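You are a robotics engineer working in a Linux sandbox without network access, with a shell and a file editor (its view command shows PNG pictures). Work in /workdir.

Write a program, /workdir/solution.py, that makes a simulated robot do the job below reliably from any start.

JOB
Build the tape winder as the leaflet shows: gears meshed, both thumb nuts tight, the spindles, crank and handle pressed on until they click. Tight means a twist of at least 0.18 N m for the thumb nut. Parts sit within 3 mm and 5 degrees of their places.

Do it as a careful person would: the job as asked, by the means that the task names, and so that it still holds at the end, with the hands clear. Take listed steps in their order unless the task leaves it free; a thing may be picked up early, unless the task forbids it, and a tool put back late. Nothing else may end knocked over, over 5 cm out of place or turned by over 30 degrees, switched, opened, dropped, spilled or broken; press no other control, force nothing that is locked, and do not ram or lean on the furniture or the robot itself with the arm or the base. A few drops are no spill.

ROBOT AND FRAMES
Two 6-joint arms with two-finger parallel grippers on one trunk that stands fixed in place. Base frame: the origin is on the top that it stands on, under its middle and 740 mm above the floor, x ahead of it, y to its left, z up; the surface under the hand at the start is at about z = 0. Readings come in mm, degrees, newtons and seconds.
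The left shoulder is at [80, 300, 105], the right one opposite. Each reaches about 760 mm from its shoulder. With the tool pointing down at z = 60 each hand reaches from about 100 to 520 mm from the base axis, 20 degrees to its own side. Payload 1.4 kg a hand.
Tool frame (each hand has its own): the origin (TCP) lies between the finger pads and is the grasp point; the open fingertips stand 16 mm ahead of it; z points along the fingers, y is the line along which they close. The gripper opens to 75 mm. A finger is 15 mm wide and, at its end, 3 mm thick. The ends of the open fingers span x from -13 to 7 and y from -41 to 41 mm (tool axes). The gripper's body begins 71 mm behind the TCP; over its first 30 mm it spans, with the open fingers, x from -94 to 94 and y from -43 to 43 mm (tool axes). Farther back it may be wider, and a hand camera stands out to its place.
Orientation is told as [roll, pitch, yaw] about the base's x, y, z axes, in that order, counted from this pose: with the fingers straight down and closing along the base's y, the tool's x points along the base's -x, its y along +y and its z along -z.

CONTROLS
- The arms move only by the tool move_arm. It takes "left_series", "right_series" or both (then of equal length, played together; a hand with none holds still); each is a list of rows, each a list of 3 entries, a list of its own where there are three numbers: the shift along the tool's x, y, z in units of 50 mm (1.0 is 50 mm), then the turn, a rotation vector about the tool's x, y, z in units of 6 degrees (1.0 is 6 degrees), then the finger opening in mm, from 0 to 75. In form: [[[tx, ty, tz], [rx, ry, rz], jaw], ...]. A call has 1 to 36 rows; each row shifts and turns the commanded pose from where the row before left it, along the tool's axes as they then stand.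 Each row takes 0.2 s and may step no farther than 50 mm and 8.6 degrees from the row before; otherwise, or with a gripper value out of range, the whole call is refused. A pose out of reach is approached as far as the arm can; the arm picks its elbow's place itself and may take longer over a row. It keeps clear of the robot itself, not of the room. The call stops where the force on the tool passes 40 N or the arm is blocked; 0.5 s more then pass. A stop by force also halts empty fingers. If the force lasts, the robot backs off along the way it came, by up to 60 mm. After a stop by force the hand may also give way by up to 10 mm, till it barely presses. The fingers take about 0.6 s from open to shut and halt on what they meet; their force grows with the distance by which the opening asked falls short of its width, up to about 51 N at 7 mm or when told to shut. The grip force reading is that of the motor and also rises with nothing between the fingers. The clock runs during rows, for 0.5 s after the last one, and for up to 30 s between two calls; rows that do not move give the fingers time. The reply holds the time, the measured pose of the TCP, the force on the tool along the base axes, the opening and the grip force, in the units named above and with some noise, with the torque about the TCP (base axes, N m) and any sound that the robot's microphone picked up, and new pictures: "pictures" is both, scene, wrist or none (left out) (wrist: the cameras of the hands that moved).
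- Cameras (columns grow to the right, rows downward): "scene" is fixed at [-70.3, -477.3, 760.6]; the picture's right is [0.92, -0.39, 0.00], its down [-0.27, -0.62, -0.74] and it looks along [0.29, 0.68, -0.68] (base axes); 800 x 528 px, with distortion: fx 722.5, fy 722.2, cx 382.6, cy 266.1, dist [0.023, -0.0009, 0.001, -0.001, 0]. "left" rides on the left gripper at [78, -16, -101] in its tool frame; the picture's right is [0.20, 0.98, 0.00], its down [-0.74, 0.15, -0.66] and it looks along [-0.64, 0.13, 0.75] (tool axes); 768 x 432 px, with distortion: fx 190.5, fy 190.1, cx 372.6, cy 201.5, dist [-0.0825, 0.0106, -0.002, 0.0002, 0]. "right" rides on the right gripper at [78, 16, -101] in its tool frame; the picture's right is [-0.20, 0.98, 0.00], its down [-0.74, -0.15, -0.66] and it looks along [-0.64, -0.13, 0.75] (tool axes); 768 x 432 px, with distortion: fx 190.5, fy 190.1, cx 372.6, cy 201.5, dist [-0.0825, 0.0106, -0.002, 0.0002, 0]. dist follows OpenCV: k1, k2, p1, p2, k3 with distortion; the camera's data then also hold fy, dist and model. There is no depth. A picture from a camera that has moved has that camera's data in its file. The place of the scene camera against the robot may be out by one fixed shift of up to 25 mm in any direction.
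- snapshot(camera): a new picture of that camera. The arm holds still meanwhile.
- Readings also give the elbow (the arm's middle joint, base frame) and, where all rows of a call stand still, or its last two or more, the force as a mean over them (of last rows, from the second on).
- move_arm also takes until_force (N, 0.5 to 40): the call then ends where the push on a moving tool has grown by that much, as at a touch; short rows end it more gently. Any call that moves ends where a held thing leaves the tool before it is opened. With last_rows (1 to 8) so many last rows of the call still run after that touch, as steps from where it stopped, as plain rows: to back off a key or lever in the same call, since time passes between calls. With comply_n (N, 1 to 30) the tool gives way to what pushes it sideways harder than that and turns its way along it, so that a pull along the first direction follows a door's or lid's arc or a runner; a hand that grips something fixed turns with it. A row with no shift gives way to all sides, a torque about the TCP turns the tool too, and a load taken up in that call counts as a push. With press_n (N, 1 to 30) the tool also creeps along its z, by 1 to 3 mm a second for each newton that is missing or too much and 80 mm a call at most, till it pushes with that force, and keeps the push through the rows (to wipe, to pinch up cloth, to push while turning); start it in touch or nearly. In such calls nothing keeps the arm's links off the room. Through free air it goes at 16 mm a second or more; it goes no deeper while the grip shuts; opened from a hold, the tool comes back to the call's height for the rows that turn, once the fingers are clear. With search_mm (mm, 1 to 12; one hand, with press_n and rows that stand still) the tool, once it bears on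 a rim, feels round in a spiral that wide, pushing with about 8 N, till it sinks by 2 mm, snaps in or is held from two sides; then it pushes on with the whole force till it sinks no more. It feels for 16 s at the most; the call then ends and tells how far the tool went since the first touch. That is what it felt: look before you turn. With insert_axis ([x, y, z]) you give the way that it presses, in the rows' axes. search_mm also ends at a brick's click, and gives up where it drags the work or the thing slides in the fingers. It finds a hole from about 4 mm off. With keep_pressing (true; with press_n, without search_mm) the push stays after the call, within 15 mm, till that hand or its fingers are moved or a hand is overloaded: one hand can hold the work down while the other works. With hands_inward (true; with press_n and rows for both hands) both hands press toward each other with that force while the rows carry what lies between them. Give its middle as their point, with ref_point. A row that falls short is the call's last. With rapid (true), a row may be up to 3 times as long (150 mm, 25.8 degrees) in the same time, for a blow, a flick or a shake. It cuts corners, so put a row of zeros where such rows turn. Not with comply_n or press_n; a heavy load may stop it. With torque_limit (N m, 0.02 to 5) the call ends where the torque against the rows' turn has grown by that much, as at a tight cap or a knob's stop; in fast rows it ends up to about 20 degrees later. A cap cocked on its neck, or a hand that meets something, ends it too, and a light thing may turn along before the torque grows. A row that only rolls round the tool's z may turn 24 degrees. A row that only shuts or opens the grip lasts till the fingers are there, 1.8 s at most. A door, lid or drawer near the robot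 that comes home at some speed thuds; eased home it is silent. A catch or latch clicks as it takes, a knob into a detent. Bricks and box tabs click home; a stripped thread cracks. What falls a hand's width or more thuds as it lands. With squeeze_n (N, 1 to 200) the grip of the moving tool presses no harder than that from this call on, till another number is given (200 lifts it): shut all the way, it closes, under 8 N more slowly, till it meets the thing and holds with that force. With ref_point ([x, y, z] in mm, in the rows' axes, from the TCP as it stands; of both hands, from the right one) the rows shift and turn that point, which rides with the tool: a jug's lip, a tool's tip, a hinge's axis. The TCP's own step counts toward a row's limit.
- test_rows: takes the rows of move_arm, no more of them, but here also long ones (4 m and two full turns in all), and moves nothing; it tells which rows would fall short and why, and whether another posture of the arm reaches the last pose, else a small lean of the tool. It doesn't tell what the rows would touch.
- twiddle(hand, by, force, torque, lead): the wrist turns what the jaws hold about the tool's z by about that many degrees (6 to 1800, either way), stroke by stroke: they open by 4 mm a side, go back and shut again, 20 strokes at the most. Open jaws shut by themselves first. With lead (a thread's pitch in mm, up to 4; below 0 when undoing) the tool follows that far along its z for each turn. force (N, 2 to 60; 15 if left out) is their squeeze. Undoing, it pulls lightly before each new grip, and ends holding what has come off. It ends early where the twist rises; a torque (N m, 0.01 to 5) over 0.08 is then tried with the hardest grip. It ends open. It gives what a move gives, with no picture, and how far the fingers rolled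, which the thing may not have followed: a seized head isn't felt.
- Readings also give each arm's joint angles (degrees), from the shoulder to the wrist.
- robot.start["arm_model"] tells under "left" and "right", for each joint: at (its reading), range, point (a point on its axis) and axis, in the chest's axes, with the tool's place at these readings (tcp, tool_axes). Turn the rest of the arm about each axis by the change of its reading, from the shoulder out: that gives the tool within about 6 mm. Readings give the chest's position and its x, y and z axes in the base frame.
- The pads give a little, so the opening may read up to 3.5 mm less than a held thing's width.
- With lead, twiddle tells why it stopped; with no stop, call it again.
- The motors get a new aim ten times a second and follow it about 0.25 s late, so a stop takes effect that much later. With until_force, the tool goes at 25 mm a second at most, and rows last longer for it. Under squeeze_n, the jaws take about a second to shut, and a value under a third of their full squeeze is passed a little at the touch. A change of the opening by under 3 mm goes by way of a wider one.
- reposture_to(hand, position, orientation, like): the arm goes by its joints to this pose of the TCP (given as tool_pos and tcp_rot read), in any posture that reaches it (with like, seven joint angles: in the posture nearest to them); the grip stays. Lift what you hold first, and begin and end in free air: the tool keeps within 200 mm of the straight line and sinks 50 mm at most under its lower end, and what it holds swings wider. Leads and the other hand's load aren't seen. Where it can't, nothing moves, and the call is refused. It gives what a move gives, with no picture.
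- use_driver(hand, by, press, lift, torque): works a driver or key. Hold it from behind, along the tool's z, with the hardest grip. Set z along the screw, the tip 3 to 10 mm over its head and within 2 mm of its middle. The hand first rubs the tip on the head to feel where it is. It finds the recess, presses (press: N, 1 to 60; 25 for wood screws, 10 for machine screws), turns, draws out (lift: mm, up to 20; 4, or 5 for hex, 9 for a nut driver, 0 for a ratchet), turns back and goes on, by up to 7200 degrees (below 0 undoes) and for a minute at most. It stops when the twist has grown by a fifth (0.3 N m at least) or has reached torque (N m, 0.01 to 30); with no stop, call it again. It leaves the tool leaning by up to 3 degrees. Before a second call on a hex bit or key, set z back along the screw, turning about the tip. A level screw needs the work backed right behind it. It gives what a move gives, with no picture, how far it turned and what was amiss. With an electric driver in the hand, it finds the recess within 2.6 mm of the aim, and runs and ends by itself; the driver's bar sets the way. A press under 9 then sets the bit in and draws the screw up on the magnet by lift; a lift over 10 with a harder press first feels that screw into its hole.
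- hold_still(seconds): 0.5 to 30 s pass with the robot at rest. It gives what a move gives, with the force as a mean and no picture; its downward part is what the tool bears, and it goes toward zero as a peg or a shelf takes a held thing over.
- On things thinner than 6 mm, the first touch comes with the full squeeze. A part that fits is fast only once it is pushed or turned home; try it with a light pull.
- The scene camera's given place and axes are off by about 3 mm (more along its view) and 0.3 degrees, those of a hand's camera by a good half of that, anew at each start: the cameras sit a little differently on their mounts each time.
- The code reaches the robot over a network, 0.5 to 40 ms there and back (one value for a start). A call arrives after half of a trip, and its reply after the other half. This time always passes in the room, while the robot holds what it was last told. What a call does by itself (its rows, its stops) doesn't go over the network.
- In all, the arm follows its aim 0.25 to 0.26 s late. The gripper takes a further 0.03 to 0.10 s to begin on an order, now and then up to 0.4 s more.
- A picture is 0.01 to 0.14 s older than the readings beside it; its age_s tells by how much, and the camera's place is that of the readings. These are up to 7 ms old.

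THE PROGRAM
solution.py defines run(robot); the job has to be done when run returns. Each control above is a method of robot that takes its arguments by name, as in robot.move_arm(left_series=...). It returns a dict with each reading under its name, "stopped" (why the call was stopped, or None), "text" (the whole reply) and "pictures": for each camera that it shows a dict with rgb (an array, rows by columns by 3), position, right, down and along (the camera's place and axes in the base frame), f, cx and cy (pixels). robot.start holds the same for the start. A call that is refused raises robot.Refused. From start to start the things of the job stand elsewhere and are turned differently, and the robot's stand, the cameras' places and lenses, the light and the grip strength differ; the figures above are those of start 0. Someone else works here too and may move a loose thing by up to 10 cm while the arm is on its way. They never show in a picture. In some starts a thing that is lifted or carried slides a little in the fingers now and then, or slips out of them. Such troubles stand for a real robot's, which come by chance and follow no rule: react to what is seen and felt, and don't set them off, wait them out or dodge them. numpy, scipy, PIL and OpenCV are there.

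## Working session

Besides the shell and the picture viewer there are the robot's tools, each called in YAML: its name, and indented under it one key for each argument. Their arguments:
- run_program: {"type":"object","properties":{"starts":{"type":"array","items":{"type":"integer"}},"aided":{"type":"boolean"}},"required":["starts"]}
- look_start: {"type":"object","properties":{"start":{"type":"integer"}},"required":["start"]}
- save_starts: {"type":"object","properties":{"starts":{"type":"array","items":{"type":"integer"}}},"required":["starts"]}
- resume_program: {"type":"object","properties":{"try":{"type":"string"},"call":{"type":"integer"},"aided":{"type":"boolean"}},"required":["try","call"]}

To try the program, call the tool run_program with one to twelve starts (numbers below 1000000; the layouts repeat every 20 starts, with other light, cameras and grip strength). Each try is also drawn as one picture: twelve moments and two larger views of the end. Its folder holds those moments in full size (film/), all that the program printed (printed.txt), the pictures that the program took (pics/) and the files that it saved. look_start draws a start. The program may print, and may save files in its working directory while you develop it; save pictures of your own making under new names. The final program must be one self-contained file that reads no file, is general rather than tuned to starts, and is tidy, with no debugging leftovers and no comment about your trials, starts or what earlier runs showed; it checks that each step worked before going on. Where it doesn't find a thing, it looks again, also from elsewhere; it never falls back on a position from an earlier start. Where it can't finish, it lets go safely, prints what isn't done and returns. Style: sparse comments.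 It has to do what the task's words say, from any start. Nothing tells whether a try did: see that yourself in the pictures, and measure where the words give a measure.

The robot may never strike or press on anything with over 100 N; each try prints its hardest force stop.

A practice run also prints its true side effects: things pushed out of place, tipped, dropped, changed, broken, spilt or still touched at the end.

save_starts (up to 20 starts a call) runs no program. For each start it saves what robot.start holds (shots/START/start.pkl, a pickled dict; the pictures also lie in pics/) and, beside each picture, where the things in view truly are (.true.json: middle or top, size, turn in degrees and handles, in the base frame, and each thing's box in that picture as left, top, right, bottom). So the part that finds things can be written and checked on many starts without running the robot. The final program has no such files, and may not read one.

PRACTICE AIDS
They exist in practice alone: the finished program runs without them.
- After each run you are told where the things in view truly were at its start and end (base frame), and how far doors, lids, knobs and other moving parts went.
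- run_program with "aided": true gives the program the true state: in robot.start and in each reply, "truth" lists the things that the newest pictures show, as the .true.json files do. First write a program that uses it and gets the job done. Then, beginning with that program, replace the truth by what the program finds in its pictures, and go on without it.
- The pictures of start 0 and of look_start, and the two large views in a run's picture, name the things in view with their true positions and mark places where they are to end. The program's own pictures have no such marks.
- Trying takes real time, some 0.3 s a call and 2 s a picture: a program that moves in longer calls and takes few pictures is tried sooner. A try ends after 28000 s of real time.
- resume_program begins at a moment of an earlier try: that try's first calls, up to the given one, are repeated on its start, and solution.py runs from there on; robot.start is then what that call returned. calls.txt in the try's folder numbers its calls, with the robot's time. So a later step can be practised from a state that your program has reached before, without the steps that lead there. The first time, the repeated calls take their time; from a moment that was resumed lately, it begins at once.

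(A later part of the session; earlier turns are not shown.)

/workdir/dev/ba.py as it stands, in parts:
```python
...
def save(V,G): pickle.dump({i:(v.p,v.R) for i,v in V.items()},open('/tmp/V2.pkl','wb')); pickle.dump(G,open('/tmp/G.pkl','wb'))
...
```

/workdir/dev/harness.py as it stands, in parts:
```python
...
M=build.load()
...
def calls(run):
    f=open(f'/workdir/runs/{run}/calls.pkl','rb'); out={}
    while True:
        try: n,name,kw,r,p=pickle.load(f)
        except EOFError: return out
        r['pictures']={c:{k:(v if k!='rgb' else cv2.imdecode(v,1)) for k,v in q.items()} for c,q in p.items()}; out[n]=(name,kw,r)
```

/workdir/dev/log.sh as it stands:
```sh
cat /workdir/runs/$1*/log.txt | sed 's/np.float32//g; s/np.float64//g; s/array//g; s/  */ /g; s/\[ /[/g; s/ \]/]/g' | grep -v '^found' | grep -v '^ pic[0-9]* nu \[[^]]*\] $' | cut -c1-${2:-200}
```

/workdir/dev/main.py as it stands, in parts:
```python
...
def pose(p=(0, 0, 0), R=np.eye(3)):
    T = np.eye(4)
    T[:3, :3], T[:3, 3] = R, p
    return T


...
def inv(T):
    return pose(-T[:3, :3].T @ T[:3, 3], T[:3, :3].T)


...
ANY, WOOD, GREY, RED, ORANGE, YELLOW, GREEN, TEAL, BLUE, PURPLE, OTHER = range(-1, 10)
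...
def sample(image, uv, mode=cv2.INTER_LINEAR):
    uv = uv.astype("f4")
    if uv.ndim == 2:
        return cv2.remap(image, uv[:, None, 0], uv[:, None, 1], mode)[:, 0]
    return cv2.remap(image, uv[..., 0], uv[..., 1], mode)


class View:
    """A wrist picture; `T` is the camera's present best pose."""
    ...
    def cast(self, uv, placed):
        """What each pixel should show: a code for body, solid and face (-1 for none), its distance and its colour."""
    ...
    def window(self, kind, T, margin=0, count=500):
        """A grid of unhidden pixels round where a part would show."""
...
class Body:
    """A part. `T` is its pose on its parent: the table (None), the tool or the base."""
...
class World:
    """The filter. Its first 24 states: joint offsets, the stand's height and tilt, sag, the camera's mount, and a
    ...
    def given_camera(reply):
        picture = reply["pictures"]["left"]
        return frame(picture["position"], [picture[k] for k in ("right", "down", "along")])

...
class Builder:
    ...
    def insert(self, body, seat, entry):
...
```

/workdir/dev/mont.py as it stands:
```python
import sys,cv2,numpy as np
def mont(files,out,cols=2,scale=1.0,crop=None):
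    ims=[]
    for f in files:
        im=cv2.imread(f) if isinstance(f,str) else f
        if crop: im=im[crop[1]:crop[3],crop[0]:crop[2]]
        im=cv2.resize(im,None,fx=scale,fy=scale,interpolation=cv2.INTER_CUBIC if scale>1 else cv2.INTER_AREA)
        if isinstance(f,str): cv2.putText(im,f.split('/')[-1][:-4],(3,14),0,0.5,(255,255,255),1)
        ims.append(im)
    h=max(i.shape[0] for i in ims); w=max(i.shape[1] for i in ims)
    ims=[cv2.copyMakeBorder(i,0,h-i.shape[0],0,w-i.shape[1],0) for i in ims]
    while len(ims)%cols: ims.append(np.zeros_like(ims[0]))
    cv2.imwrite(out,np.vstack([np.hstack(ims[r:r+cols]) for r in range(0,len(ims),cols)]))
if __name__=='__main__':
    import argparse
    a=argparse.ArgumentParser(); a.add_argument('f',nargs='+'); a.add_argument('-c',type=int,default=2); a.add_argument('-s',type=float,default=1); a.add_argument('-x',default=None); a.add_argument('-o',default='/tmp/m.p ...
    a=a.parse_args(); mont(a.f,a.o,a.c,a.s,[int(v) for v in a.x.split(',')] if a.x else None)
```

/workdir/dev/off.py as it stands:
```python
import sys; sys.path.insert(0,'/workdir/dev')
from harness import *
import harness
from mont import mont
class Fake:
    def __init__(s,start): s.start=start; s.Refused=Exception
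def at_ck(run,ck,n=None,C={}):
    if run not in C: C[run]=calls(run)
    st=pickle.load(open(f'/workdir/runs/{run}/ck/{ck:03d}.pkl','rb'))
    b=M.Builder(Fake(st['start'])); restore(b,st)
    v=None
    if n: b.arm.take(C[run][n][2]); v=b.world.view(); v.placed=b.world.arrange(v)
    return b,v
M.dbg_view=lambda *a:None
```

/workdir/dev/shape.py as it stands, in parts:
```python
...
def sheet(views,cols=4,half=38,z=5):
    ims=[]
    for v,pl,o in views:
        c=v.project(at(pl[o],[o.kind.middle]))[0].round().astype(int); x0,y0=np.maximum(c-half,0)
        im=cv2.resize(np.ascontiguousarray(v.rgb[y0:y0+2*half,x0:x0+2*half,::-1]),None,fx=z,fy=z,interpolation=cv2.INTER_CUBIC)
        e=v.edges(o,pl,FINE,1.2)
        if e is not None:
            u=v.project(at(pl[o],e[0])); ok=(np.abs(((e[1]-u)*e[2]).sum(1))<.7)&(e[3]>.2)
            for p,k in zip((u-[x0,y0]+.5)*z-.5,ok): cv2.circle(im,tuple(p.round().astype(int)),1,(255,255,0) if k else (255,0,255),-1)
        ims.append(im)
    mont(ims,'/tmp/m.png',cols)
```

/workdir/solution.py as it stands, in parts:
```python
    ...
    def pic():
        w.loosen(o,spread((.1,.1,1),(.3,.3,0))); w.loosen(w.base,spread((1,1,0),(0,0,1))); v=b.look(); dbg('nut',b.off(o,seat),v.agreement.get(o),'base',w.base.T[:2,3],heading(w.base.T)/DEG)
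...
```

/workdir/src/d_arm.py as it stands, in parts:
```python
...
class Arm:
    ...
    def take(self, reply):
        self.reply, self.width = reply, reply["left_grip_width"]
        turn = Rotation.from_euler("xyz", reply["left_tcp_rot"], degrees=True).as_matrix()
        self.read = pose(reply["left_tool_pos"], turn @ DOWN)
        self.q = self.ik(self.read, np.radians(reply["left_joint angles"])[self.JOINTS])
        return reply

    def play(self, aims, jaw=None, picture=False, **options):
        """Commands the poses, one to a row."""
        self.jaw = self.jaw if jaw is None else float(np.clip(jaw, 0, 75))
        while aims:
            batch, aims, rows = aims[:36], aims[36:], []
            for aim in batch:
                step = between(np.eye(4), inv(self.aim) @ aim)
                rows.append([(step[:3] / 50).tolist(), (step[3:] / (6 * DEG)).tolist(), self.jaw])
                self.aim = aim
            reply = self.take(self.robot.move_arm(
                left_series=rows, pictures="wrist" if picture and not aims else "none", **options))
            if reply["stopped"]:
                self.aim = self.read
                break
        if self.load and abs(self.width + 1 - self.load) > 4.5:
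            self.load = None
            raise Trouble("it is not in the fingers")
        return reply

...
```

```bash
cd /workdir; sh dev/log.sh 009_start20 200 | grep -v "align\|at grip" | sed -n '1,400p' | cut -c1-190
```

```text
 pic3 nu [-0.63 -0.5 -0.23] pilla13:0.3/0.0
cal [1.18 0.94 1.77 -0.28 -0.47 2.78] 6.87 [-0.2 -1.58 0.07 0.5 0.63] [-0.76 -1.15 1.79] [-0.32 -0.48 -0.22] [-0.42 0.15 -0.2]
== survey call 6 t=22.5 real=33
grip pillar 1.15 -2.08 0.0 [38.61 49.41 53.27 77.32 90.01 36.53]
gone spindle gear 2
 pic7 nu [-0.93 -0.37 -0.1] spind2:0.0/0.0
 held 14.8 51.1 [0.23 -0.39 30.62]
yaw 0.34
 in hand 14.8 [0.21 -0.28 29.95] [-0.11 1.11 1.66] 0.91 0.87
 over [-1.17 0.36 60.54 0.12 0.25 0.06]
 [17 t=53.0] move_arm {'until_force': 6} stopped in row 19 (left hand): the force on the tool changed by as much as was asked; the commanded pose now lies on the row's line, as far along as 
 press 6 True [-0.4, -0.5, -0.9] [0.6 -1. -60.] [0.99 -1.25 -58.53]
 in [-1.16 0.46 0.77 -0.14 0.05 0.06]
 home False [-1.16 0.46 0.77 -0.14 0.05 0.06]
 left at [0.19 0.17 0.48 -0.2 -0.26 0.06] 1.0 0.68
== placed pillar call 19 t=56.7 real=74
grip pillar 6.1 -47.71 12.0 [47.71 49.11 52.72 66.16 90.01 0.]
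 held 14.5 51.5 [4.79 0.59 32.77]
yaw 0.5
 in hand 14.5 [4.46 0.45 32.78] [5.14 -11.53 47.56] 0.56 0.75
 over [-0.75 0.44 62.86 -0.14 0.17 -0.12]
 [31 t=91.0] move_arm {'until_force': 6} stopped in row 19 (left hand): the force on the tool changed by as much as was asked; the commanded pose now lies on the row's line, as far along as 
 press 6 True [0.3, -0.1, -0.1] [1.6 -0.7 -63.5] [2.11 -0.76 -60.49]
 in [1.13 -0.33 -0.37 -0.23 -0.36 -0.12]
 home False [1.13 -0.33 -0.37 -0.23 -0.36 -0.12]
 left at [0.12 -0.11 0.96 0.11 -0.37 -0.12] 1.0 0.66
== placed pillar call 33 t=94.7 real=119
grip deck 4.94 80.43 0.0 [-28.84 27.66 91.18 61.15 90.01 51.59]
 held 53.2 50.6 [0.37 -0.09 14.03]
 pic40 nu [-0.55 0.48 -0.39] spind2:0.5/0.0
 in hand 53.2 [-0.27 0.09 14.88] [0.48 0.99 -90.22] 0.66 0.71
 over [-0.92 -0.46 29.02 -0.14 -0.06 -0.1]
 [44 t=123.8] move_arm {'until_force': 6} stopped in row 10 (left hand): the force on the tool changed by as much as was asked; the commanded pose now lies on the row's line, as far along as
 press 6 True [-0.9, 0.1, -0.1] [-0.8 1. -21.9] [0.05 0.82 -16.63]
 in [-1.85 0.69 7.28 0.17 0.21 -0.11]
 [45 t=126.0] move_arm {'until_force': 8} stopped in row 8 (left hand): the force on the tool changed by as much as was asked; the commanded pose now lies on the row's line, as far along as 
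 press 8 True [-0.2, -0.2, 0.6] [1.2 0. -8.4] [1.2 0. -8.4]
 in [-0.77 0.65 -1. 0.09 0.71 -0.12]
 home False [-0.77 0.65 -1. 0.09 0.71 -0.12]
 pic47 nu [-0.28 0.31 -0.62] spind2:0.1/0.0 doubl4:0.3/0.0
 left at [-0.2 0.32 -1.14 1.03 -0.5 -0.18] 0.59 0.61
== placed deck call 47 t=129.5 real=160
grip washer 0.11 -53.31 0.0 [53.31 32.44 84.17 63.38 90. 0.]
 pic48 nu [0.01 -0.69 0.13] deck1:0.9/0.1 thumb10:0.5/0.5
 pic53 nu [0.17 -0.33 0.04] deck1:0.9/0.1
 held 21.9 50.6 [-0.23 0.29 12.33]
yaw 5.59
 in hand 21.9 [-0.32 0.24 12.34] [0.16 0.22 53.78] 0.74 0.86
 over [0.46 0.08 21.03 -0.07 -0.12 -0.04]
 [58 t=158.7] move_arm {'until_force': 6} stopped in row 12 (left hand): the force on the tool changed by as much as was asked; the commanded pose now lies on the row's line, as far along as
 press 6 True [-0.1, -0.6, -0.7] [-0.9 0.5 -15.9] [-0.25 -0.01 -10.48]
 in [-0.41 0.79 5.16 -0.27 -0.1 -0.04]
 [59 t=160.4] move_arm {'until_force': 8} stopped in row 5 (left hand): the force on the tool changed by as much as was asked; the commanded pose now lies on the row's line, as far along as 
 press 8 True [-2.4, 1.4, -1.0] [-0.6 0.7 -0.3] [-0.6 0.7 -0.3]
 in [-1.05 1.56 4.94 0.06 0.16 -0.04]
 home False [-1.05 1.56 4.94 0.06 0.16 -0.04]
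 left at [-0.3 -0. -1.64 0.04 0.01 -0.04] 0.97 0.8
== placed washer call 61 t=163.9 real=206
grip thumb nut 0.11 -47.2 0.0 [47.2 40.96 70.19 68.85 90. 0.]
 pic62 nu [-0.01 -0.47 -0.19] deck1:0.9/0.0
 pic66 nu [0.01 -0.45 0.12] deck1:0.9/0.0
 held 24.4 51.3 [0.51 0.75 22.59]
yaw 0.1
 pic68 nu [-0.3 -0.29 -0.22] spind2:0.5/0.0
 in hand 24.4 [0.41 0.68 22.8] [-0.05 0.21 47.01] 0.76 0.85
 over [-0.27 0.35 9.27 -0. 0.12 0.2]
 [69 t=183.9] move_arm {'until_force': 6} stopped in row 8 (left hand): the force on the tool changed by as much as was asked; the commanded pose now lies on the row's line, as far along as 
 press 6 True [2.1, -1.9, 1.6] [0.1 -0.6 -10.1] [0.56 -0.89 -7.18]
 in [-0.07 -0.16 -0.88 -0.23 -0.21 0.2]
 home False [-0.07 -0.16 -0.88 -0.23 -0.21 0.2]
 left at [0.04 0.05 -0.31 -0.14 -0.15 0.2] 0.93 0.75
== placed thumb nut call 71 t=187.3 real=235
back0 t 195.0 F [-3.3, 1.7, -1.7] T [-0.03, -0.01, -0.07] w 40.4 0.1 q6 88.75 lag [0.2 0.7 -0.45 0.35 0.2 0.25] tool-rod [-0.63 0.74 28.53]
nut [0.19 0.04 6.27 -0.1 -0.23 14.39] 0.71 base [291.97 191.66] -1.5
shut t 197.6 F [-1.2, 0.5, -0.1] T [-0.01, -0.02, -0.02] w 24.1 12.2 q6 88.82 lag [0.23 0.73 -0.4 0.38 0. 0.18] tool-rod [0.73 1.91 29.01]
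 turn t 201.7 F [-3.6, 1.5, -0.9] T [-0.02, -0.04, 0.07] w 24.1 13.1 q6 26.87 lag [0.48 0.69 -0.24 0.55 0.31 -0.86] tool-rod [2.09 -0.91 28.51]
 turn t 204.5 F [4.6, -3.5, 0.0] T [0.06, 0.09, 0.08] w 24.1 13.1 q6 -32.02 lag [0.29 -0.67 0.78 0.01 0.65 -0.87] tool-rod [1.25 -3.14 28.66]
 turn t 207.4 F [2.0, -3.4, 0.4] T [0.02, 0.2, 0.07] w 24.1 12.4 q6 -94.91 lag [0.03 -0.51 0.61 -0.45 1.08 -0.65] tool-rod [-1.79 -2.48 28.68]
back1 t 215.7 F [2.6, -2.2, 1.2] T [0.03, 0.01, -0.01] w 40.2 0.1 q6 88.68 lag [-0.06 -0.7 0.45 -0.35 0. 0.25] tool-rod [2.19 -0.48 32.14]
nut [0.23 0.06 5.95 -0.03 -0.3 14.39] 0.68 base [292.26 191.9] -1.32
fix t 217.4 F [-1.8, 0.4, 0.1] T [-0.02, 0.03, -0.04] w 40.2 0.0 q6 88.7 lag [-0.08 0.48 0.45 -0.35 -0.1 0.1] tool-rod [-0.8 0.01 27.4]
shut t 219.3 F [-0.4, 0.2, 1.4] T [0.07, 0.04, -0.06] w 25.4 12.6 q6 88.78 lag [-0.07 0.45 0.46 -0.23 -0.11 0.01] tool-rod [-0.2 -0.19 27.29]
 turn t 222.6 F [-2.3, 1.2, -1.1] T [0.08, -0.02, 0.08] w 25.4 12.5 q6 26.97 lag [0.41 0.56 -0.45 0.11 0.69 -1.05] tool-rod [-1.07 -0.96 27.2]
 turn t 225.5 F [3.3, -2.7, 0.9] T [0.08, 0.08, 0.06] w 25.4 12.1 q6 -31.95 lag [0.51 -0.96 0.86 -0.67 0.86 -1.03] tool-rod [-0.54 -1.16 27.52]
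 turn t 228.4 F [2.1, -2.0, 0.0] T [-0.01, 0.08, 0.05] w 25.4 12.3 q6 -94.87 lag [0.38 -1.07 1.02 -0.75 1.07 -0.79] tool-rod [-0.34 -1.09 27.26]
back2 t 236.7 F [2.5, -1.3, 1.3] T [0.0, 0.04, -0.02] w 40.7 0.0 q6 88.53 lag [-0.06 -0.7 0.45 -0.35 0. 0.25] tool-rod [0.11 -0.95 30.79]
nut [0.27 0.12 5.81 0.15 -0.42 14.39] 0.57 base [292.41 192.21] -1.25
fix t 238.4 F [-0.4, -0.3, -0.1] T [-0.02, 0.01, -0.05] w 40.7 0.0 q6 88.69 lag [-0.1 -0.28 0.45 -0.35 0.2 0.19] tool-rod [0.07 1.01 26.98]
shut t 240.4 F [2.6, -2.3, 0.5] T [0.13, 0.08, -0.03] w 24.1 10.1 q6 88.82 lag [0.07 -0.29 0.47 -0.35 -0.1 0.06] tool-rod [1.06 2.5 26.79]
 turn t 250.9 F [0.1, -0.3, 0.6] T [-0.09, 0.0, 0.12] w 24.1 9.9 q6 -95.03 lag [0.18 -0.63 0.4 -0.21 1.43 -0.71] tool-rod [-1.98 -2.39 26.41]
back3 t 259.2 F [2.6, -1.9, -0.2] T [0.06, 0.03, -0.01] w 40.0 0.2 q6 88.83 lag [-0.06 -0.7 0.45 -0.35 0. 0.25] tool-rod [1.35 0.7 30.01]
nut [0.32 0.15 4.98 0.23 -0.54 14.39] 0.61 base [292.31 192.06] -1.32
fix t 260.9 F [-1.1, -0.2, 1.6] T [0.05, 0.0, 0.03] w 40.0 0.0 q6 88.7 lag [0.12 0.57 0.45 -0.35 -0.2 -0.15] tool-rod [0.24 0.55 26.51]
shut t 262.9 F [-2.4, 0.1, 1.3] T [-0.03, -0.1, 0.04] w 25.2 12.9 q6 88.7 lag [0.01 0.38 0.5 -0.41 -0.1 -0.16] tool-rod [-0.25 -0.14 25.83]
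 turn t 269.8 F [3.5, -1.1, 0.7] T [-0.1, 0.03, 0.06] w 25.2 13.1 q6 -95.17 lag [0.13 -1.06 0.89 -0.75 0.89 -0.53] tool-rod [-0.95 -1.47 25.89]
back4 t 278.0 F [2.2, -2.5, 1.7] T [-0.02, 0.02, -0.04] w 40.2 0.0 q6 88.57 lag [-0.06 -0.7 0.45 -0.35 0. 0.25] tool-rod [-0.03 -2.18 30.5]
nut [0.34 0.19 3.98 0.3 -0.62 14.38] 0.56 base [292.14 192.2] -1.31
fix t 280.0 F [2.7, -2.4, 0.1] T [-0.01, 0.07, 0.02] w 40.2 0.1 q6 88.54 lag [-0.14 -0.44 0.45 -0.35 0.2 0.11] tool-rod [0.61 1.88 25.2]
shut t 282.1 F [2.1, -2.0, 1.3] T [0.06, -0.01, -0.02] w 24.5 10.9 q6 88.62 lag [-0.12 -0.22 0.21 -0.02 -0.1 0.04] tool-rod [1.3 2.59 25.06]
 turn t 291.9 F [2.8, -4.2, 0.4] T [0.0, 0.1, 0.07] w 24.3 10.0 q6 -95.03 lag [-0.1 -0.68 0.44 -0.29 1.13 -0.68] tool-rod [-2.28 -2.83 24.7]
back5 t 300.2 F [2.3, -1.7, 0.5] T [-0.04, 0.01, -0.04] w 40.1 0.1 q6 88.34 lag [-0.06 -0.7 0.45 -0.35 0. 0.25] tool-rod [-1. -0.17 27.58]
nut [0.4 0.24 3.33 0.33 -0.73 14.38] 0.47 base [292.39 192.15] -1.23
fix t 301.9 F [-3.3, 0.8, -2.0] T [-0.02, -0.03, -0.03] w 40.1 0.0 q6 88.84 lag [-0.2 0.7 -0.45 0.21 -0.06 0.25] tool-rod [1.57 0.43 25.79]
shut t 303.8 F [-0.8, -0.3, -0.7] T [0.07, -0.01, 0.01] w 25.3 12.1 q6 88.97 lag [-0.13 0.53 -0.23 -0.34 0.03 0.12] tool-rod [0.59 1.02 25.95]
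 turn t 315.4 F [2.2, -1.6, 1.9] T [0.01, 0.2, 0.06] w 25.3 13.3 q6 -95.09 lag [0.12 -0.47 0.45 -0.32 0.97 -0.66] tool-rod [-1.26 -1.46 25.3]
back6 t 323.9 F [2.6, -2.0, 0.3] T [0.01, 0.09, -0.01] w 40.2 0.1 q6 88.39 lag [-0.06 -0.7 0.45 -0.35 0. 0.25] tool-rod [1.14 0.52 26.53]
nut [0.41 0.28 2.42 0.35 -0.78 14.38] 0.65 base [292.4 192.08] -1.33
shut t 326.3 F [1.1, -1.1, 0.3] T [0.09, 0.01, -0.03] w 24.1 10.8 q6 88.31 lag [-0.08 -0.7 0.43 -0.53 -0. 0.33] tool-rod [0.35 0.96 26.47]
 turn t 337.2 F [2.4, -2.0, 2.1] T [-0.08, 0.04, 0.03] w 24.1 10.8 q6 -94.8 lag [0.15 -0.87 1.13 -0.91 1.12 -0.93] tool-rod [-1.06 -1.94 25.17]
back7 t 345.4 F [2.4, -2.2, 1.0] T [-0.02, 0.01, -0.01] w 40.1 0.1 q6 88.57 lag [-0.06 -0.7 0.45 -0.35 0. 0.25] tool-rod [0.68 -1.32 26.48]
nut [0.45 0.32 1.44 0.39 -0.91 14.38] 0.76 base [292.3 192.14] -1.19
fix t 347.2 F [0.6, 0.1, -0.3] T [-0.04, 0.03, -0.07] w 40.1 0.0 q6 88.65 lag [-0.16 -0.7 0.45 -0.35 0.2 0.1] tool-rod [-0.1 1.74 23.96]
shut t 349.1 F [1.9, -2.2, -0.9] T [0.07, 0.03, -0.07] w 25.1 12.4 q6 88.74 lag [-0.06 -0.63 0.4 -0.17 0.1 0.01] tool-rod [0.89 2.23 24.04]
 turn t 360.1 F [2.6, -2.1, 1.1] T [-0.03, 0.12, 0.06] w 25.1 13.3 q6 -94.84 lag [0.07 -0.67 0.64 -0.44 1.25 -0.92] tool-rod [-1.71 -2.32 23.]
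back8 t 368.3 F [3.5, -2.3, 0.6] T [0.01, 0.01, 0.0] w 40.1 0.0 q6 88.33 lag [-0.06 -0.7 0.45 -0.35 0. 0.25] tool-rod [-0.19 -0.85 24.94]
nut [0.48 0.38 0.46 0.45 -0.96 14.38] 0.6 base [292.45 192.36] -1.23
fix t 370.0 F [1.0, -1.2, 1.4] T [-0.04, 0.04, -0.05] w 40.1 0.1 q6 89.1 lag [-0.16 -0.02 0.45 -0.35 0.2 0.25] tool-rod [1.01 1.08 22.81]
shut t 371.9 F [-0.2, -1.3, 0.6] T [0.06, 0.03, -0.02] w 24.6 9.5 q6 89.07 lag [0.06 -0.1 0.57 -0.58 -0. 0.28] tool-rod [1.51 2.84 22.75]
 turn t 381.8 F [2.8, -4.9, 2.0] T [0.05, 0.05, 0.09] w 24.6 9.8 q6 -95.4 lag [0.1 -0.72 0.75 -0.64 1.57 -0.4] tool-rod [-2.2 -2.89 21.97]
back9 t 390.0 F [2.8, -1.7, 0.5] T [-0.01, 0.04, -0.05] w 40.2 0.0 q6 88.13 lag [-0.06 -0.7 0.45 -0.35 0. 0.25] tool-rod [1.5 -1.26 23.53]
nut [0.48 0.42 -0.89 0.48 -0.97 14.38] 0.67 base [292.19 192.59] -1.16
== down call 121 t=390.0 real=557
final t 393.2 F [-3.1, 0.3, -1.9] T [-0.06, -0.04, 0.04] w 40.2 0.0 q6 32.53 lag [0.2 0.7 -0.45 0.35 -0.03 -0.25] tool-rod [0.93 -3.5 21.65]
nut [0.49 0.31 -1.22 0.41 -1.03 14.39] 0.9 base [292.5 191.85] -0.95
shut t 394.9 F [-2.6, -0.9, -0.1] T [0.23, -0.07, 0.02] w 24.0 50.9 q6 32.38 lag [0.24 0.69 -0.45 0.1 -0.8 -0.1] tool-rod [1.41 -0.46 21.82]
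 step0 t 396.0 F [-3.7, 0.6, -0.2] T [-0.13, 0.02, 0.08] w 23.9 51.1 q6 31.99 lag [0.29 0.82 -0.32 0.37 0.46 -0.48] tool-rod [1.04 -0.53 21.98]
 step1 t 397.2 F [-1.6, -0.3, 1.4] T [0.14, -0.04, 0.05] w 23.9 51.2 q6 31.44 lag [0.34 0.9 -0. 0.35 0.43 -0.83] tool-rod [1.21 -0.42 21.78]
 step2 t 398.3 F [-3.1, 1.7, 0.5] T [-0.31, 0.13, 0.09] w 23.9 51.2 q6 30.52 lag [0.25 0.96 -0.48 0.55 0.4 -0.81] tool-rod [1.08 -0.8 21.97]
nut [0.49 0.25 -1.5 0.49 -0.98 14.38] 0.81 base [292.37 191.59] -1.0
 step3 t 400.1 F [-3.4, 1.0, 0.2] T [-0.22, 0.0, 0.07] w 23.9 51.3 q6 29.28 lag [0.28 0.87 -0.29 0.39 0.38 -0.46] tool-rod [1.31 -0.54 22.01]
 step4 t 401.3 F [-1.3, 0.5, 0.9] T [-0.28, 0.02, 0.09] w 23.9 50.8 q6 28.59 lag [0.27 0.91 0.24 0.43 0.36 -0.67] tool-rod [1.48 -0.72 21.8]
 step5 t 402.4 F [-2.9, 0.5, -0.5] T [-0.2, 0.05, 0.08] w 23.9 51.1 q6 27.85 lag [0.31 0.88 -0.08 0.43 0.42 -0.83] tool-rod [1.26 -0.71 21.82]
nut [0.49 0.16 -1.52 0.48 -0.97 14.38] 0.87 base [292.36 191.41] -0.98
 step6 t 404.2 F [-2.4, 0.3, 0.7] T [0.08, -0.01, 0.08] w 23.9 51.9 q6 27.0 lag [0.3 0.95 0.09 0.46 0.26 -0.89] tool-rod [1.55 -0.57 22.06]
 step7 t 405.4 F [-2.3, 0.8, 0.5] T [-0.19, 0.06, 0.06] w 23.9 50.7 q6 25.94 lag [0.26 1.04 -0.05 0.54 0.17 -0.72] tool-rod [1.41 -0.55 22.16]
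 step8 t 406.5 F [-3.4, 1.2, -0.2] T [-0.31, 0.04, 0.11] w 23.9 51.3 q6 24.9 lag [0.22 0.94 -0.3 0.46 0.09 -0.57] tool-rod [1.58 -0.63 22.16]
nut [0.49 0.11 -1.62 0.5 -0.91 14.38] 0.78 base [292.42 191.49] -0.96
 step9 t 408.2 F [-4.1, 0.9, 0.9] T [0.12, -0.11, 0.05] w 24.0 50.9 q6 22.36 lag [0.27 0.7 -0.06 0.18 -0.12 -0.71] tool-rod [1.71 -0.42 21.9]
 step10 t 409.4 F [0.2, -1.8, 4.5] T [0.0, 0.15, 0.1] w 24.0 50.9 q6 19.87 lag [0.28 0.83 0.64 -0.12 -0.13 -0.9] tool-rod [2.2 -0.95 21.57]
 step11 t 410.5 F [-4.2, 1.8, -0.2] T [-0.11, -0.11, 0.04] w 24.0 51.2 q6 17.21 lag [0.19 0.75 0.04 0.25 -0.07 -0.89] tool-rod [1.33 -0.86 21.81]
nut [0.49 0.1 -1.81 0.51 -0.85 14.38] 0.84 base [292.38 191.3] -0.98
 step12 t 412.3 F [1.7, -1.1, 3.7] T [-0.22, 0.1, 0.09] w 24.0 51.7 q6 14.52 lag [0.25 0.98 0.19 0.22 -0.13 -0.8] tool-rod [1.91 -0.77 21.45]
 step13 t 413.5 F [-2.3, 0.9, -0.1] T [-0.02, -0.04, 0.08] w 24.0 51.2 q6 11.65 lag [0.17 1.03 -0.48 0.66 -0.1 -0.58] tool-rod [1.32 -1.07 21.55]
 step14 t 414.6 F [-3.9, 1.9, 0.2] T [0.01, -0.16, 0.06] w 24.0 51.3 q6 9.16 lag [0.13 0.79 -0.23 0.4 0.01 -0.73] tool-rod [1.26 -1.18 21.38]
nut [0.5 0.1 -1.64 0.56 -0.84 14.38] 0.89 base [292.43 191.24] -1.04
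 step15 t 416.4 F [3.1, -2.2, 3.9] T [0.06, 0.22, 0.09] w 23.9 51.3 q6 6.78 lag [0.27 0.92 0.53 0.32 -0.11 -1.01] tool-rod [1.76 -0.91 21.58]
 step16 t 417.5 F [-2.3, 0.0, 1.4] T [-0.2, 0.03, 0.06] w 23.9 50.8 q6 3.96 lag [0.16 0.87 0.07 0.46 -0.05 -0.83] tool-rod [1.18 -1.19 21.68]
 step17 t 418.6 F [0.8, -0.5, 2.8] T [-0.11, 0.22, 0.09] w 23.9 50.8 q6 1.23 lag [0.15 0.93 0.44 0.6 0.04 -0.73] tool-rod [1.1 -1.37 21.46]
 pic141 nu [1. -0.29 0.14] spind2:0.3/0.0
nut [0.47 0.02 -1.23 0.58 -0.87 14.38] 0.82 base [292.45 191.49] -1.13
 step18 t 420.7 F [0.4, -0.5, 2.1] T [-0.11, 0.1, 0.12] w 23.9 51.0 q6 -1.41 lag [0.14 0.82 0.25 0.55 0.24 -0.73] tool-rod [1.13 -1.55 21.62]
 step19 t 421.9 F [-0.1, -1.7, 3.6] T [-0.1, 0.05, 0.07] w 23.9 50.8 q6 -4.11 lag [0.21 0.78 0.59 0.54 0.3 -0.67] tool-rod [1.25 -1.44 21.52]
 step20 t 423.0 F [1.3, -2.4, 1.8] T [-0.01, -0.14, 0.05] w 23.9 51.0 q6 -6.78 lag [0.25 0.43 0.64 0.48 0.35 -0.63] tool-rod [1.39 -1.22 21.71]
nut [0.45 -0.07 -0.7 0.57 -0.97 14.38] 0.92 base [292.48 192.09] -1.03
 step21 t 424.7 F [3.4, -3.4, 1.6] T [-0.07, -0.1, 0.08] w 23.9 50.8 q6 -9.5 lag [0.08 -0.08 0.46 0.66 0.3 -0.62] tool-rod [0.87 -1.91 21.83]
 step22 t 425.9 F [1.7, -1.7, 3.5] T [-0.11, 0.08, 0.09] w 23.9 50.6 q6 -11.9 lag [0.14 0.48 0.6 0.55 0.33 -0.86] tool-rod [0.92 -1.99 21.64]
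 step23 t 427.0 F [5.4, -4.8, 2.4] T [-0.1, 0.16, 0.09] w 23.9 50.7 q6 -14.62 lag [-0.08 -0.59 0.57 0.59 0.27 -0.78] tool-rod [0.47 -2.81 22.07]
nut [0.36 -0.22 -0.5 0.45 -0.94 14.38] 0.81 base [292.42 191.7] -1.12
open t 428.7 F [3.6, -3.5, 1.4] T [-0.04, 0.05, 0.02] w 39.6 0.1 q6 -15.24 lag [0.03 -0.57 0.53 0.27 -0. -0.16] tool-rod [0.69 0.3 22.08]
nut [0.24 -0.35 -0.6 0.29 -0.81 14.39] 0.91 base [292.44 192.06] -1.13
nut [0.2 -0.38 -1.07 0.37 -0.75 14.38] 0.92 base [292.49 191.8] -1.23
```

```bash
cd /workdir; cat > dev/log.sh <<'E'
cat /workdir/runs/$1*/log.txt | sed 's/np.float32//g; s/np.float64//g; s/array//g; s/  */ /g; s/\[ /[/g; s/ \]/]/g; s/stopped in row \([0-9]*\) (left hand): /row\1 /g; s/; the commanded pose[^|[]*//g' | grep -v 'changed by as much as was asked' | grep -v '^ pic[0-9]* nu \[[^]]*\] $' | grep -v "^ home False\|^yaw [0-5]\." | cut -c1-${2:-200}
E
sh dev/log.sh 009_start24 170 | grep -v "align\|at grip\|^found" | tail -n +8; grep -n "found\|gone" runs/009_start24/log.txt | tail -n +18
```

```text
 over [0.15 0.14 8.51 0.11 -0.17 -0.15]
 press 6 True [-0.7, 0.0, -0.3] [-0.8 -1.4 -8.6] [0.91 -2.21 -3.87]
 in [-0.39 -1.47 -0.1 -0.29 -0.19 -0.15]
 pic17 nu [-0.13 -0.2 -0.28] crank3:0.5/0.0
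 left at [-0.01 0.06 0.3 0.04 -0.03 -0.15] 1.0 0.59
== placed bearing call 17 t=49.9 real=70
grip bearing 0.08 -60.77 0.0 [60.78 39.38 72.69 67.92 90. 0.01]
 held 20.4 60.4 [0.12 -0.74 15.85]
 in hand 20.3 [0.25 -0.74 15.94] [-0.09 -0.17 61.04] 0.47 0.87
 over [0.58 -0.4 10.1 -0. -0.11 0.22]
 press 6 True [0.5, -1.5, 0.8] [-0.7 0.1 -10.] [0.81 -1.04 -5.59]
 in [-0.1 -0.38 0.07 -0.03 0.03 0.22]
gone bearing 6
 pic28 nu [0.16 -0.24 -0.35] spind2:0.2/0.0 beari6:0.0/0.0
 left at [0.02 0. 0.37 -0.05 -0.09 0.22] 1.0 0.6
== placed bearing call 28 t=75.7 real=104
grip bearing 1.77 -124.7 0.0 [69.38 49.57 55.31 75.11 90.01 -55.31]
 pic36 nu [-0.33 -0.55 -0.15] handl17:1.0/0.3
 held 20.1 60.0 [0.65 -0.09 16.03]
gone spindle gear 2
 pic38 nu [-0.52 -0.11 -0.16] spind2:0.0/0.0
 in hand 20.1 [0.57 -0.13 16.08] [-0.9 0.59 125.05] 0.3 0.72
 over [0.47 0.05 10.88 -0.02 -0.05 0.18]
 press 6 True [-0.4, -0.2, 0.1] [-1.6 -0.6 -10.7] [-0.25 -1.91 -6.53]
 in [-1.05 -0.82 0.09 -0.24 0.33 0.18]
 left at [-0.06 -0.01 -0.46 0.1 -0.03 0.18] 1.0 0.55
== placed bearing call 42 t=112.2 real=151
grip spindle gear 0.08 21.54 0.0 [-21.53 12.77 107.64 59.58 90. 0.01]
 held 10.6 60.1 [-0.02 0.03 39.77]
 in hand 10.6 [-0.16 0.04 40.] [0.02 0.71 -20.39] 0.95 0.91
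 over [-0.22 0.59 11.24 0.27 -0.21 -0.09]
 press 6 True [-1.0, 0.6, -0.7] [-1. -0.5 -10.4] [0.2 -1.14 -5.62]
 in [-1.14 -0.2 0.81 -0.01 -0.12 -0.09]
 left at [-0.05 0.04 -0.62 0. -0.07 0.76] 0.88 0.77
== placed spindle gear call 55 t=144.9 real=192
grip crank gear 0.08 51.38 0.0 [-51.37 15.93 106.41 57.66 90. 0.02]
 held 18.3 60.3 [0.73 0.09 28.59]
 in hand 18.3 [1.17 0.16 29.23] [0.34 0.44 -57.11] 0.89 0.89
 over [-0.07 0.35 11. -0.1 0.22 0.02]
 press 6 True [0.5, -1.3, 1.6] [0.1 -0.3 -11.1] [1.26 -1.42 -6.9]
 in [0.13 0.12 -0.11 -0.1 0.22 0.12]
 left at [0.03 0.13 0.17 -0.12 -0.16 0.5] 0.84 0.89
== placed crank gear call 64 t=171.5 real=223
grip double gear 0.08 29.54 0.0 [-29.53 -0.63 123.5 57.12 90. 0.02]
 held 18.2 59.9 [0.78 -0.27 37.24]
 pic71 nu [-0.11 -0.46 0.28] spind2:0.1/0.0
 in hand 18.2 [1. -0.21 37.31] [-0.14 0.59 -33.88] 0.86 0.86
 over [-0.22 0.5 14.87 0.13 -0.18 -0.1]
 press 6 True [-1.5, 0.8, 0.5] [-3.1 -0.4 -7.8] [-1.88 -1.05 -3.33]
 in [-3.57 -0.48 6.96 -0.12 0.36 -0.32]
 mesh [-3.57 -0.48 6.96 -0.12 0.36 -0.32] [-1.5, 0.8, 0.5]
 mesh [-5.36 2.65 6.44 0.04 1.49 -11.73] [-3.3, 3.0, 2.2]
 mesh [-6.44 4.39 6.72 0.44 2.1 -23.62] [-2.5, 2.3, 3.8]
 mesh [-3.96 4.92 6.75 0.4 1.66 -35.77] [-2.8, 1.9, 3.3]
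 mesh [-2.23 5.17 6.48 0.41 1.14 -47.43] [-2.9, 3.3, 2.0]
 mesh [-2.05 3.46 6.46 0.43 0.81 -32.47] [1.6, -3.3, 3.7]
 mesh [-1.66 1.66 6.23 -0.05 0.72 -16.39] [2.6, -1.5, 3.4]
 mesh [-1.15 0.28 6.02 -0.27 0.5 -0.32] [2.4, -1.9, 4.1]
 mesh [1.31 0.04 0.93 -0.07 0.48 15.55] [2.6, -1.9, 0.0]
 press 8 True [-2.6, -1.2, -0.7] [-0.6 0.2 -0.5] [1.42 -0.66 -2.4]
 in [0.33 0.08 0.34 -0.18 1.01 15.72]
 pic84 nu [0.39 -0.12 0.03] spind2:0.2/0.0
 left at [0.08 0.08 1.36 -0.24 0.16 16.18] 0.95 0.87
== placed double gear call 84 t=212.5 real=296
grip drive spindle 5.95 -58.72 8.0 [58.73 52.92 47.41 71.66 90. 0.01]
TROUBLE drive spindle the fingers missed it
grip drive spindle 5.94 -58.79 8.0 [58.8 53.33 47.03 71.63 90. 0.01]
 held 6.8 59.6 [2. -0.04 26.02]
yaw 6.0
 pic99 nu [-0.27 -0.15 -0.05] crank3:0.7/0.2
 in hand 6.8 [1.97 0.04 25.76] [4.54 -7.63 58.79] 0.67 0.87
 over [-0.5 0.13 9.18 -0.11 -0.18 -0.31]
 press 6 True [-0.9, 0.2, -0.1] [-0.9 0.8 -8.4] [-0.09 0.38 -3.55]
 in [-1.47 0.86 0.79 -0.1 -0.18 -0.31]
 home True [-1.47 0.86 0.79 -0.1 -0.18 -0.31]
 left at [0.07 0.23 -0.17 -0.01 -0.2 -0.31] 0.91 0.59
== placed drive spindle call 103 t=258.5 real=354
grip crank 9.01 73.1 0.0 [-45.43 26.42 94.51 59.07 90. 27.68]
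 held 20.6 59.9 [1.06 0.02 18.11]
 pic109 nu [-0.41 0.08 -0.14] spind2:0.4/0.0
 in hand 20.6 [1.29 0.13 18.46] [-0.41 0.26 -70.16] 0.72 0.66
 over [0.25 -0.81 14.26 0.01 -0.39 0.16]
 press 6 True [-3.2, 3.1, -0.5] [-1.6 1. -14.8] [-0.65 0.27 -10.52]
 in [-1.46 0.06 -0.57 0.05 -0.18 0.25]
 home True [-1.46 0.06 -0.57 0.05 -0.18 0.25]
 pic113 nu [0.21 -0.25 -0.04] deck1:0.8/0.2 spind2:0.5/0.7
 left at [-0.1 -0.06 -1.25 -0.18 0.05 0.49] 0.94 0.84
== placed crank call 113 t=287.3 real=390
grip handle 12.08 -48.77 24.0 [48.78 50.32 53.6 52.07 90.01 0.01]
gone handle 17
 pic117 nu [-0.22 -0.29 -0.25] handl17:0.0/0.0
 held 17.5 59.3 [1.45 -0.28 22.63]
 pic119 nu [-0.68 -0.32 -0.46] crank3:0.4/0.0 idler15:0.3/0.0 handl17:0.5/0.6
 in hand 17.5 [1.86 -0.26 22.44] [10.66 -22.97 48.12] 0.57 0.71
 over [-0.41 0.41 14.67 -0.07 0.17 -0.12]
 press 6 True [-0.8, 2.8, 0.7] [0.6 -0.8 -12.4] [1.01 -1.4 -9.09]
 in [0.4 -0.21 2.3 0.06 0.01 -0.24]
 home True [0.4 -0.21 2.3 0.06 0.01 -0.24]
 pic124 nu [-0.53 0.08 -0.64] crank3:0.5/1.0 idler15:0.3/0.0
 left at [0.02 0.01 1.85 0.03 0.35 -0.24] 0.66 0.53
== placed handle call 124 t=323.6 real=439
18:found idler spindle 0.61 [ 352.77 -100.21    9.  ] 0.06 [np.float32(0.71)]
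66:gone bearing 6
71:found bearing 0.74 [ 252.17 -106.14   14.17] -0.0 [np.float32(0.69)]
82:gone spindle gear 2
95:found spindle gear 0.85 [316.33 400.97  10.45] 1.92 [np.float32(0.77)]
176:found drive spindle 0.9 [ 306.11 -106.13    7.79] -0.0 [np.float32(0.7)]
223:gone handle 17
```

```bash
cd /workdir; grep -n "" runs/009_start24/log.txt | sed -n '166,186p;216,226p' | sed 's/  */ /g' | cut -c1-150; python3 - <<'E'
import sys; sys.path.insert(0,'/workdir/dev')
from off import *
c=calls('009_start24'); ims=[]
ns=[n for n in sorted(c) if c[n][2]['pictures'] and (84<n<100 or 113<n<120)]; print(ns,[c[n][2]['left_grip_width'] for n in ns])
for n in ns:
    f=f'/workdir/runs/009_start24/ov/{n:03d}.jpg'
    im=cv2.imread(f)[240:500,600:900] if os.path.exists(f) else cv2.resize(c[n][2]['pictures']['left']['rgb'][120:250,300:450,::-1],None,fx=2,fy=2)
    im=cv2.resize(im,None,fx=1.25,fy=1.25); cv2.putText(im,str(n),(3,14),0,.5,(0,0,0),1); ims.append(im)
mont(ims,'/tmp/m.png',4)
E
```

```text
166: home False [ 0.33 0.08 0.34 -0.18 1.01 15.72]
167: pic84 nu [ 0.39 -0.12 0.03] spind2:0.2/0.0
168: left at [ 0.08 0.08 1.36 -0.24 0.16 16.18] 0.95 0.87
169:== placed double gear call 84 t=212.5 real=296
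170:grip drive spindle 5.95 -58.72 8.0 [58.73 52.92 47.41 71.66 90. 0.01]
171: pic85 nu [-0.42 -0.86 -0.27] 
172: align [-0.13 0.17 4.24] [-0.84 -0.13 -0.37]
173: align [-0.13 1.07 -2.66] [0.27 0.02 0.18]
174: at grip [ 0.22 -0.12 1.47]
175:TROUBLE drive spindle the fingers missed it
176:found drive spindle 0.9 [ 306.11 -106.13 7.79] -0.0 [np.float32(0.7)]
177: pic92 nu [-0.49 -0.33 0.1 ] 
178:grip drive spindle 5.94 -58.79 8.0 [58.8 53.33 47.03 71.63 90. 0.01]
179: pic93 nu [-0.39 -0.76 0.19] 
180: pic94 nu [-0.56 -0.71 -0.11] 
181: align [ 0.92 -1.69 3.18] [-0.77 -0.31 0.05]
182: align [ 0.22 -0.19 0.08] [ 0.11 -0.19 0.19]
183: at grip [0.08 0.02 0.69]
184: pic97 nu [-0.29 -0.66 -0.32] 
185: held 6.8 59.6 [ 2. -0.04 26.02]
186:yaw 6.0
216: left at [-0.1 -0.06 -1.25 -0.18 0.05 0.49] 0.94 0.84
217:== placed crank call 113 t=287.3 real=390
218:grip handle 12.08 -48.77 24.0 [48.78 50.32 53.6 52.07 90.01 0.01]
219: pic114 nu [-0.48 -0.23 -0.19] 
220: align [2.41 1.99 3.83] [-0.48 -0.35 0.32]
221: align [-0.09 0.29 -1.87] [ 0.28 -0.26 0.01]
222: at grip [ 1.2 -1.09 4.07]
223:gone handle 17
224: pic117 nu [-0.22 -0.29 -0.25] handl17:0.0/0.0
225: held 17.5 59.3 [ 1.45 -0.28 22.63]
226:yaw 3.23
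[85, 88, 92, 93, 94, 97, 99, 114, 117, 119] [22.3, 14.5, 26.5, 22.3, 22.3, 6.8, 6.8, 31.5, 17.5, 17.5]
```

View /tmp/m.png

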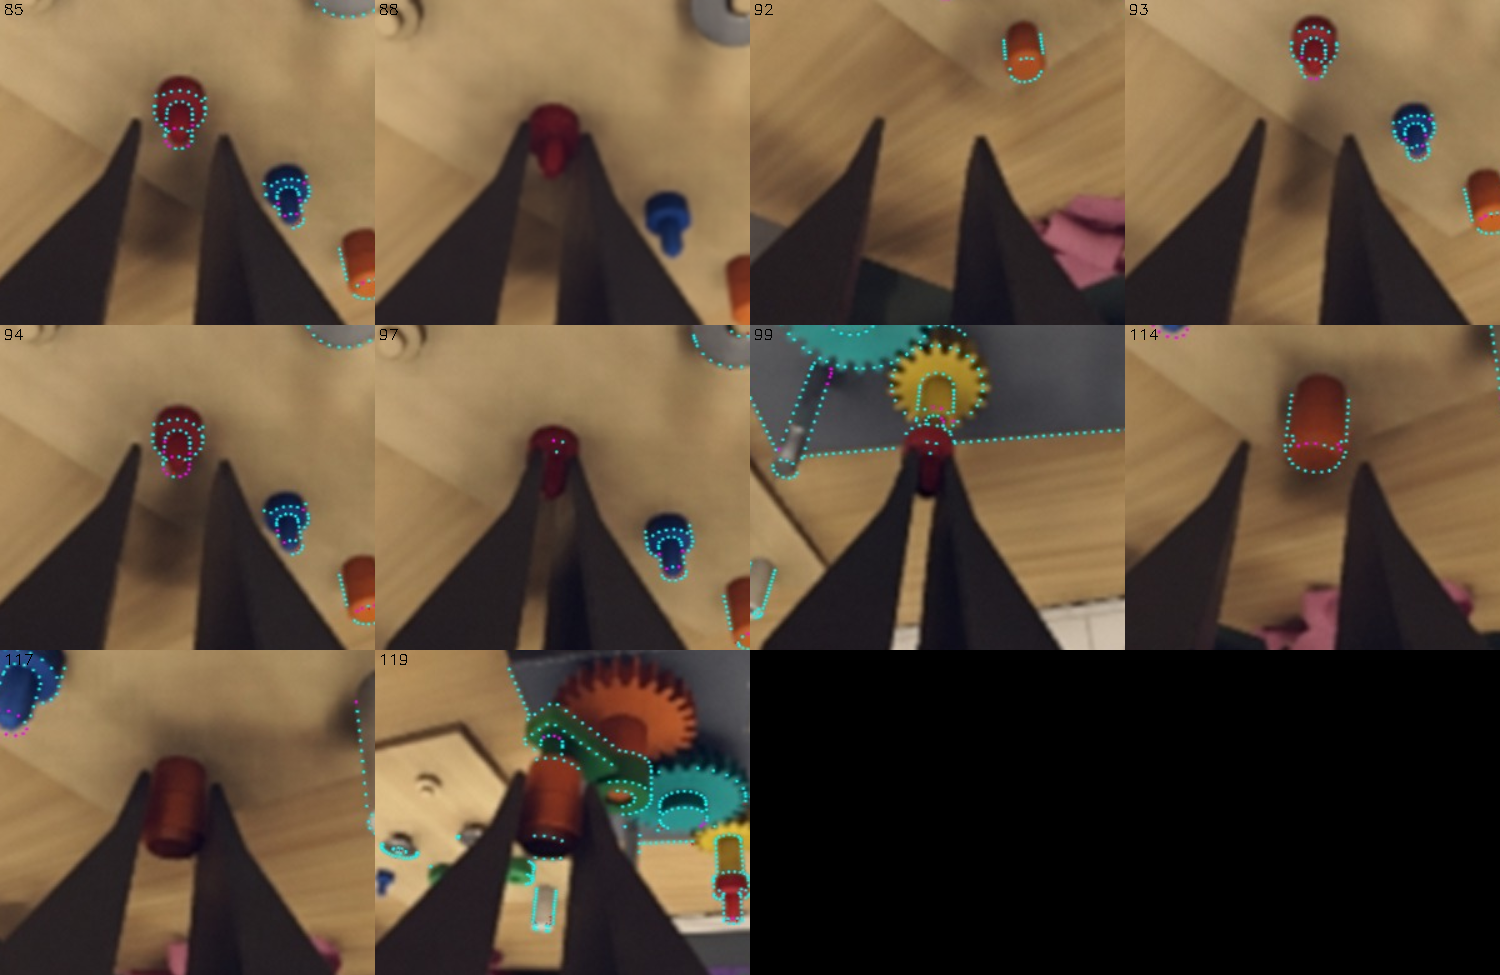

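```bash
cd /workdir; cat >> dev/off.py <<'E'
def views(run):
    """(n, view with camera, placed, supports, agreement) for every logged look"""
    C=calls(run); f=open(f'/workdir/runs/{run}/views.pkl','rb'); B=[M.Body(k,i) for i,k in enumerate(M.KIT)]
    while True:
        try: n,T,q,width,pl,su,ag=pickle.load(f)
        except EOFError: return
        r=C[n][2]; p=r['pictures']['left']
        turn=M.Rotation.from_euler('xyz',r['left_tcp_rot'],degrees=True).as_matrix()
        mount=M.inv(M.pose(r['left_tool_pos'],turn@M.DOWN))@M.World.given_camera(r)
        v=M.View(p,q,width,mount); v.T=T; v.n=n; v.run=run
        yield v,{B[i]:X for i,X in pl.items()},{B[i]:x for i,x in su.items()},{B[i]:x for i,x in ag.items()}
E
cat > dev/col.py <<'E'
import sys; sys.path.insert(0,'/workdir/dev')
from off import *
from main import *
def gather(run):
    out=[]
    for v,pl,su,ag in views(run):
        rgb=v.rgb; x = rgb[:260:3, ::3].reshape(-1, 3) + 1.
        warm, cool = np.log(x[:, 0] / x[:, 1]), np.log(x[:, 2] / x[:, 1])
        woody = (x[:, 1] > 60) & (x[:, 0] < 254) & (warm > 0) & (warm < .45) & (cool < -.15) & (cool > -.8)
        wood=np.median(x[woody],0); bl=cv2.GaussianBlur(rgb.astype('f4'),(0,0),.7)
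        for o,T in pl.items():
            g=v.window(o.kind,T,3,250)
            if len(g)<20: continue
            cs=np.array([v.cast(g+d,pl)[2] for d in ([0,0],[1.8,0],[-1.8,0],[0,1.8],[0,-1.8])]); ok=(cs==cs[0]).all(0)&(cs[0]>=0)
            out.append(np.c_[cs[0][ok],sample(bl,g[ok]) if ok.any() else np.zeros((0,3)),np.tile(wood,(ok.sum(),1)),np.full(ok.sum(),v.n),np.full(ok.sum(),o.index),sample(v.labels,g[ok],cv2.INTER_NEAREST) if ok.any() else []])
    D=np.vstack(out); np.save(f'/workdir/runs/{run}/col.npy',D); return D
def load(run):
    f=f'/workdir/runs/{run}/col.npy'; return np.load(f) if os.path.exists(f) else gather(run)
names='WOOD GREY RED ORANGE YELLOW GREEN TEAL BLUE PURPLE OTHER'.split()
if __name__=='__main__':
    for run in sys.argv[1:]:
        D=load(run); bal=(D[:,1:4]*[205,172,118]/D[:,4:7]).astype('f4'); hsv=cv2.cvtColor(bal[None],cv2.COLOR_RGB2HSV)[0]
        print(run,'wood',np.percentile(D[:,4:7],[5,50,95],axis=0).round().tolist())
        for c in range(9):
            m=D[:,0]==c; h=hsv[m,0]; h=np.where((h>300)&(c in(2,3)),h-360,h); P=[2,10,50,90,98]
            print(f'{names[c]:7}',m.sum(),'ok %.2f'%np.mean(D[m,9]==c),'h',np.percentile(h,P).round(),'s',np.percentile(hsv[m,1],P).round(2),'v',np.percentile(hsv[m,2],P).round())
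E
python3 dev/col.py 009_start20 009_start24 | sed 's/  */ /g'
```

```text
Traceback (most recent call last):
  File "/workdir/dev/col.py", line 22, in <module>
    D=load(run); bal=(D[:,1:4]*[205,172,118]/D[:,4:7]).astype('f4'); hsv=cv2.cvtColor(bal[None],cv2.COLOR_RGB2HSV)[0]
  File "/workdir/dev/col.py", line 18, in load
    f=f'/workdir/runs/{run}/col.npy'; return np.load(f) if os.path.exists(f) else gather(run)
                                                                                  ~~~~~~^^^^^
  File "/workdir/dev/col.py", line 6, in gather
    for v,pl,su,ag in views(run):
                      ~~~~~^^^^^
  File "/workdir/dev/off.py", line 25, in views
    yield v,{B[i]:X for i,X in pl.items()},{B[i]:x for i,x in su.items()},{B[i]:x for i,x in ag.items()}
                                                                           ~^^^
IndexError: list index out of range
```

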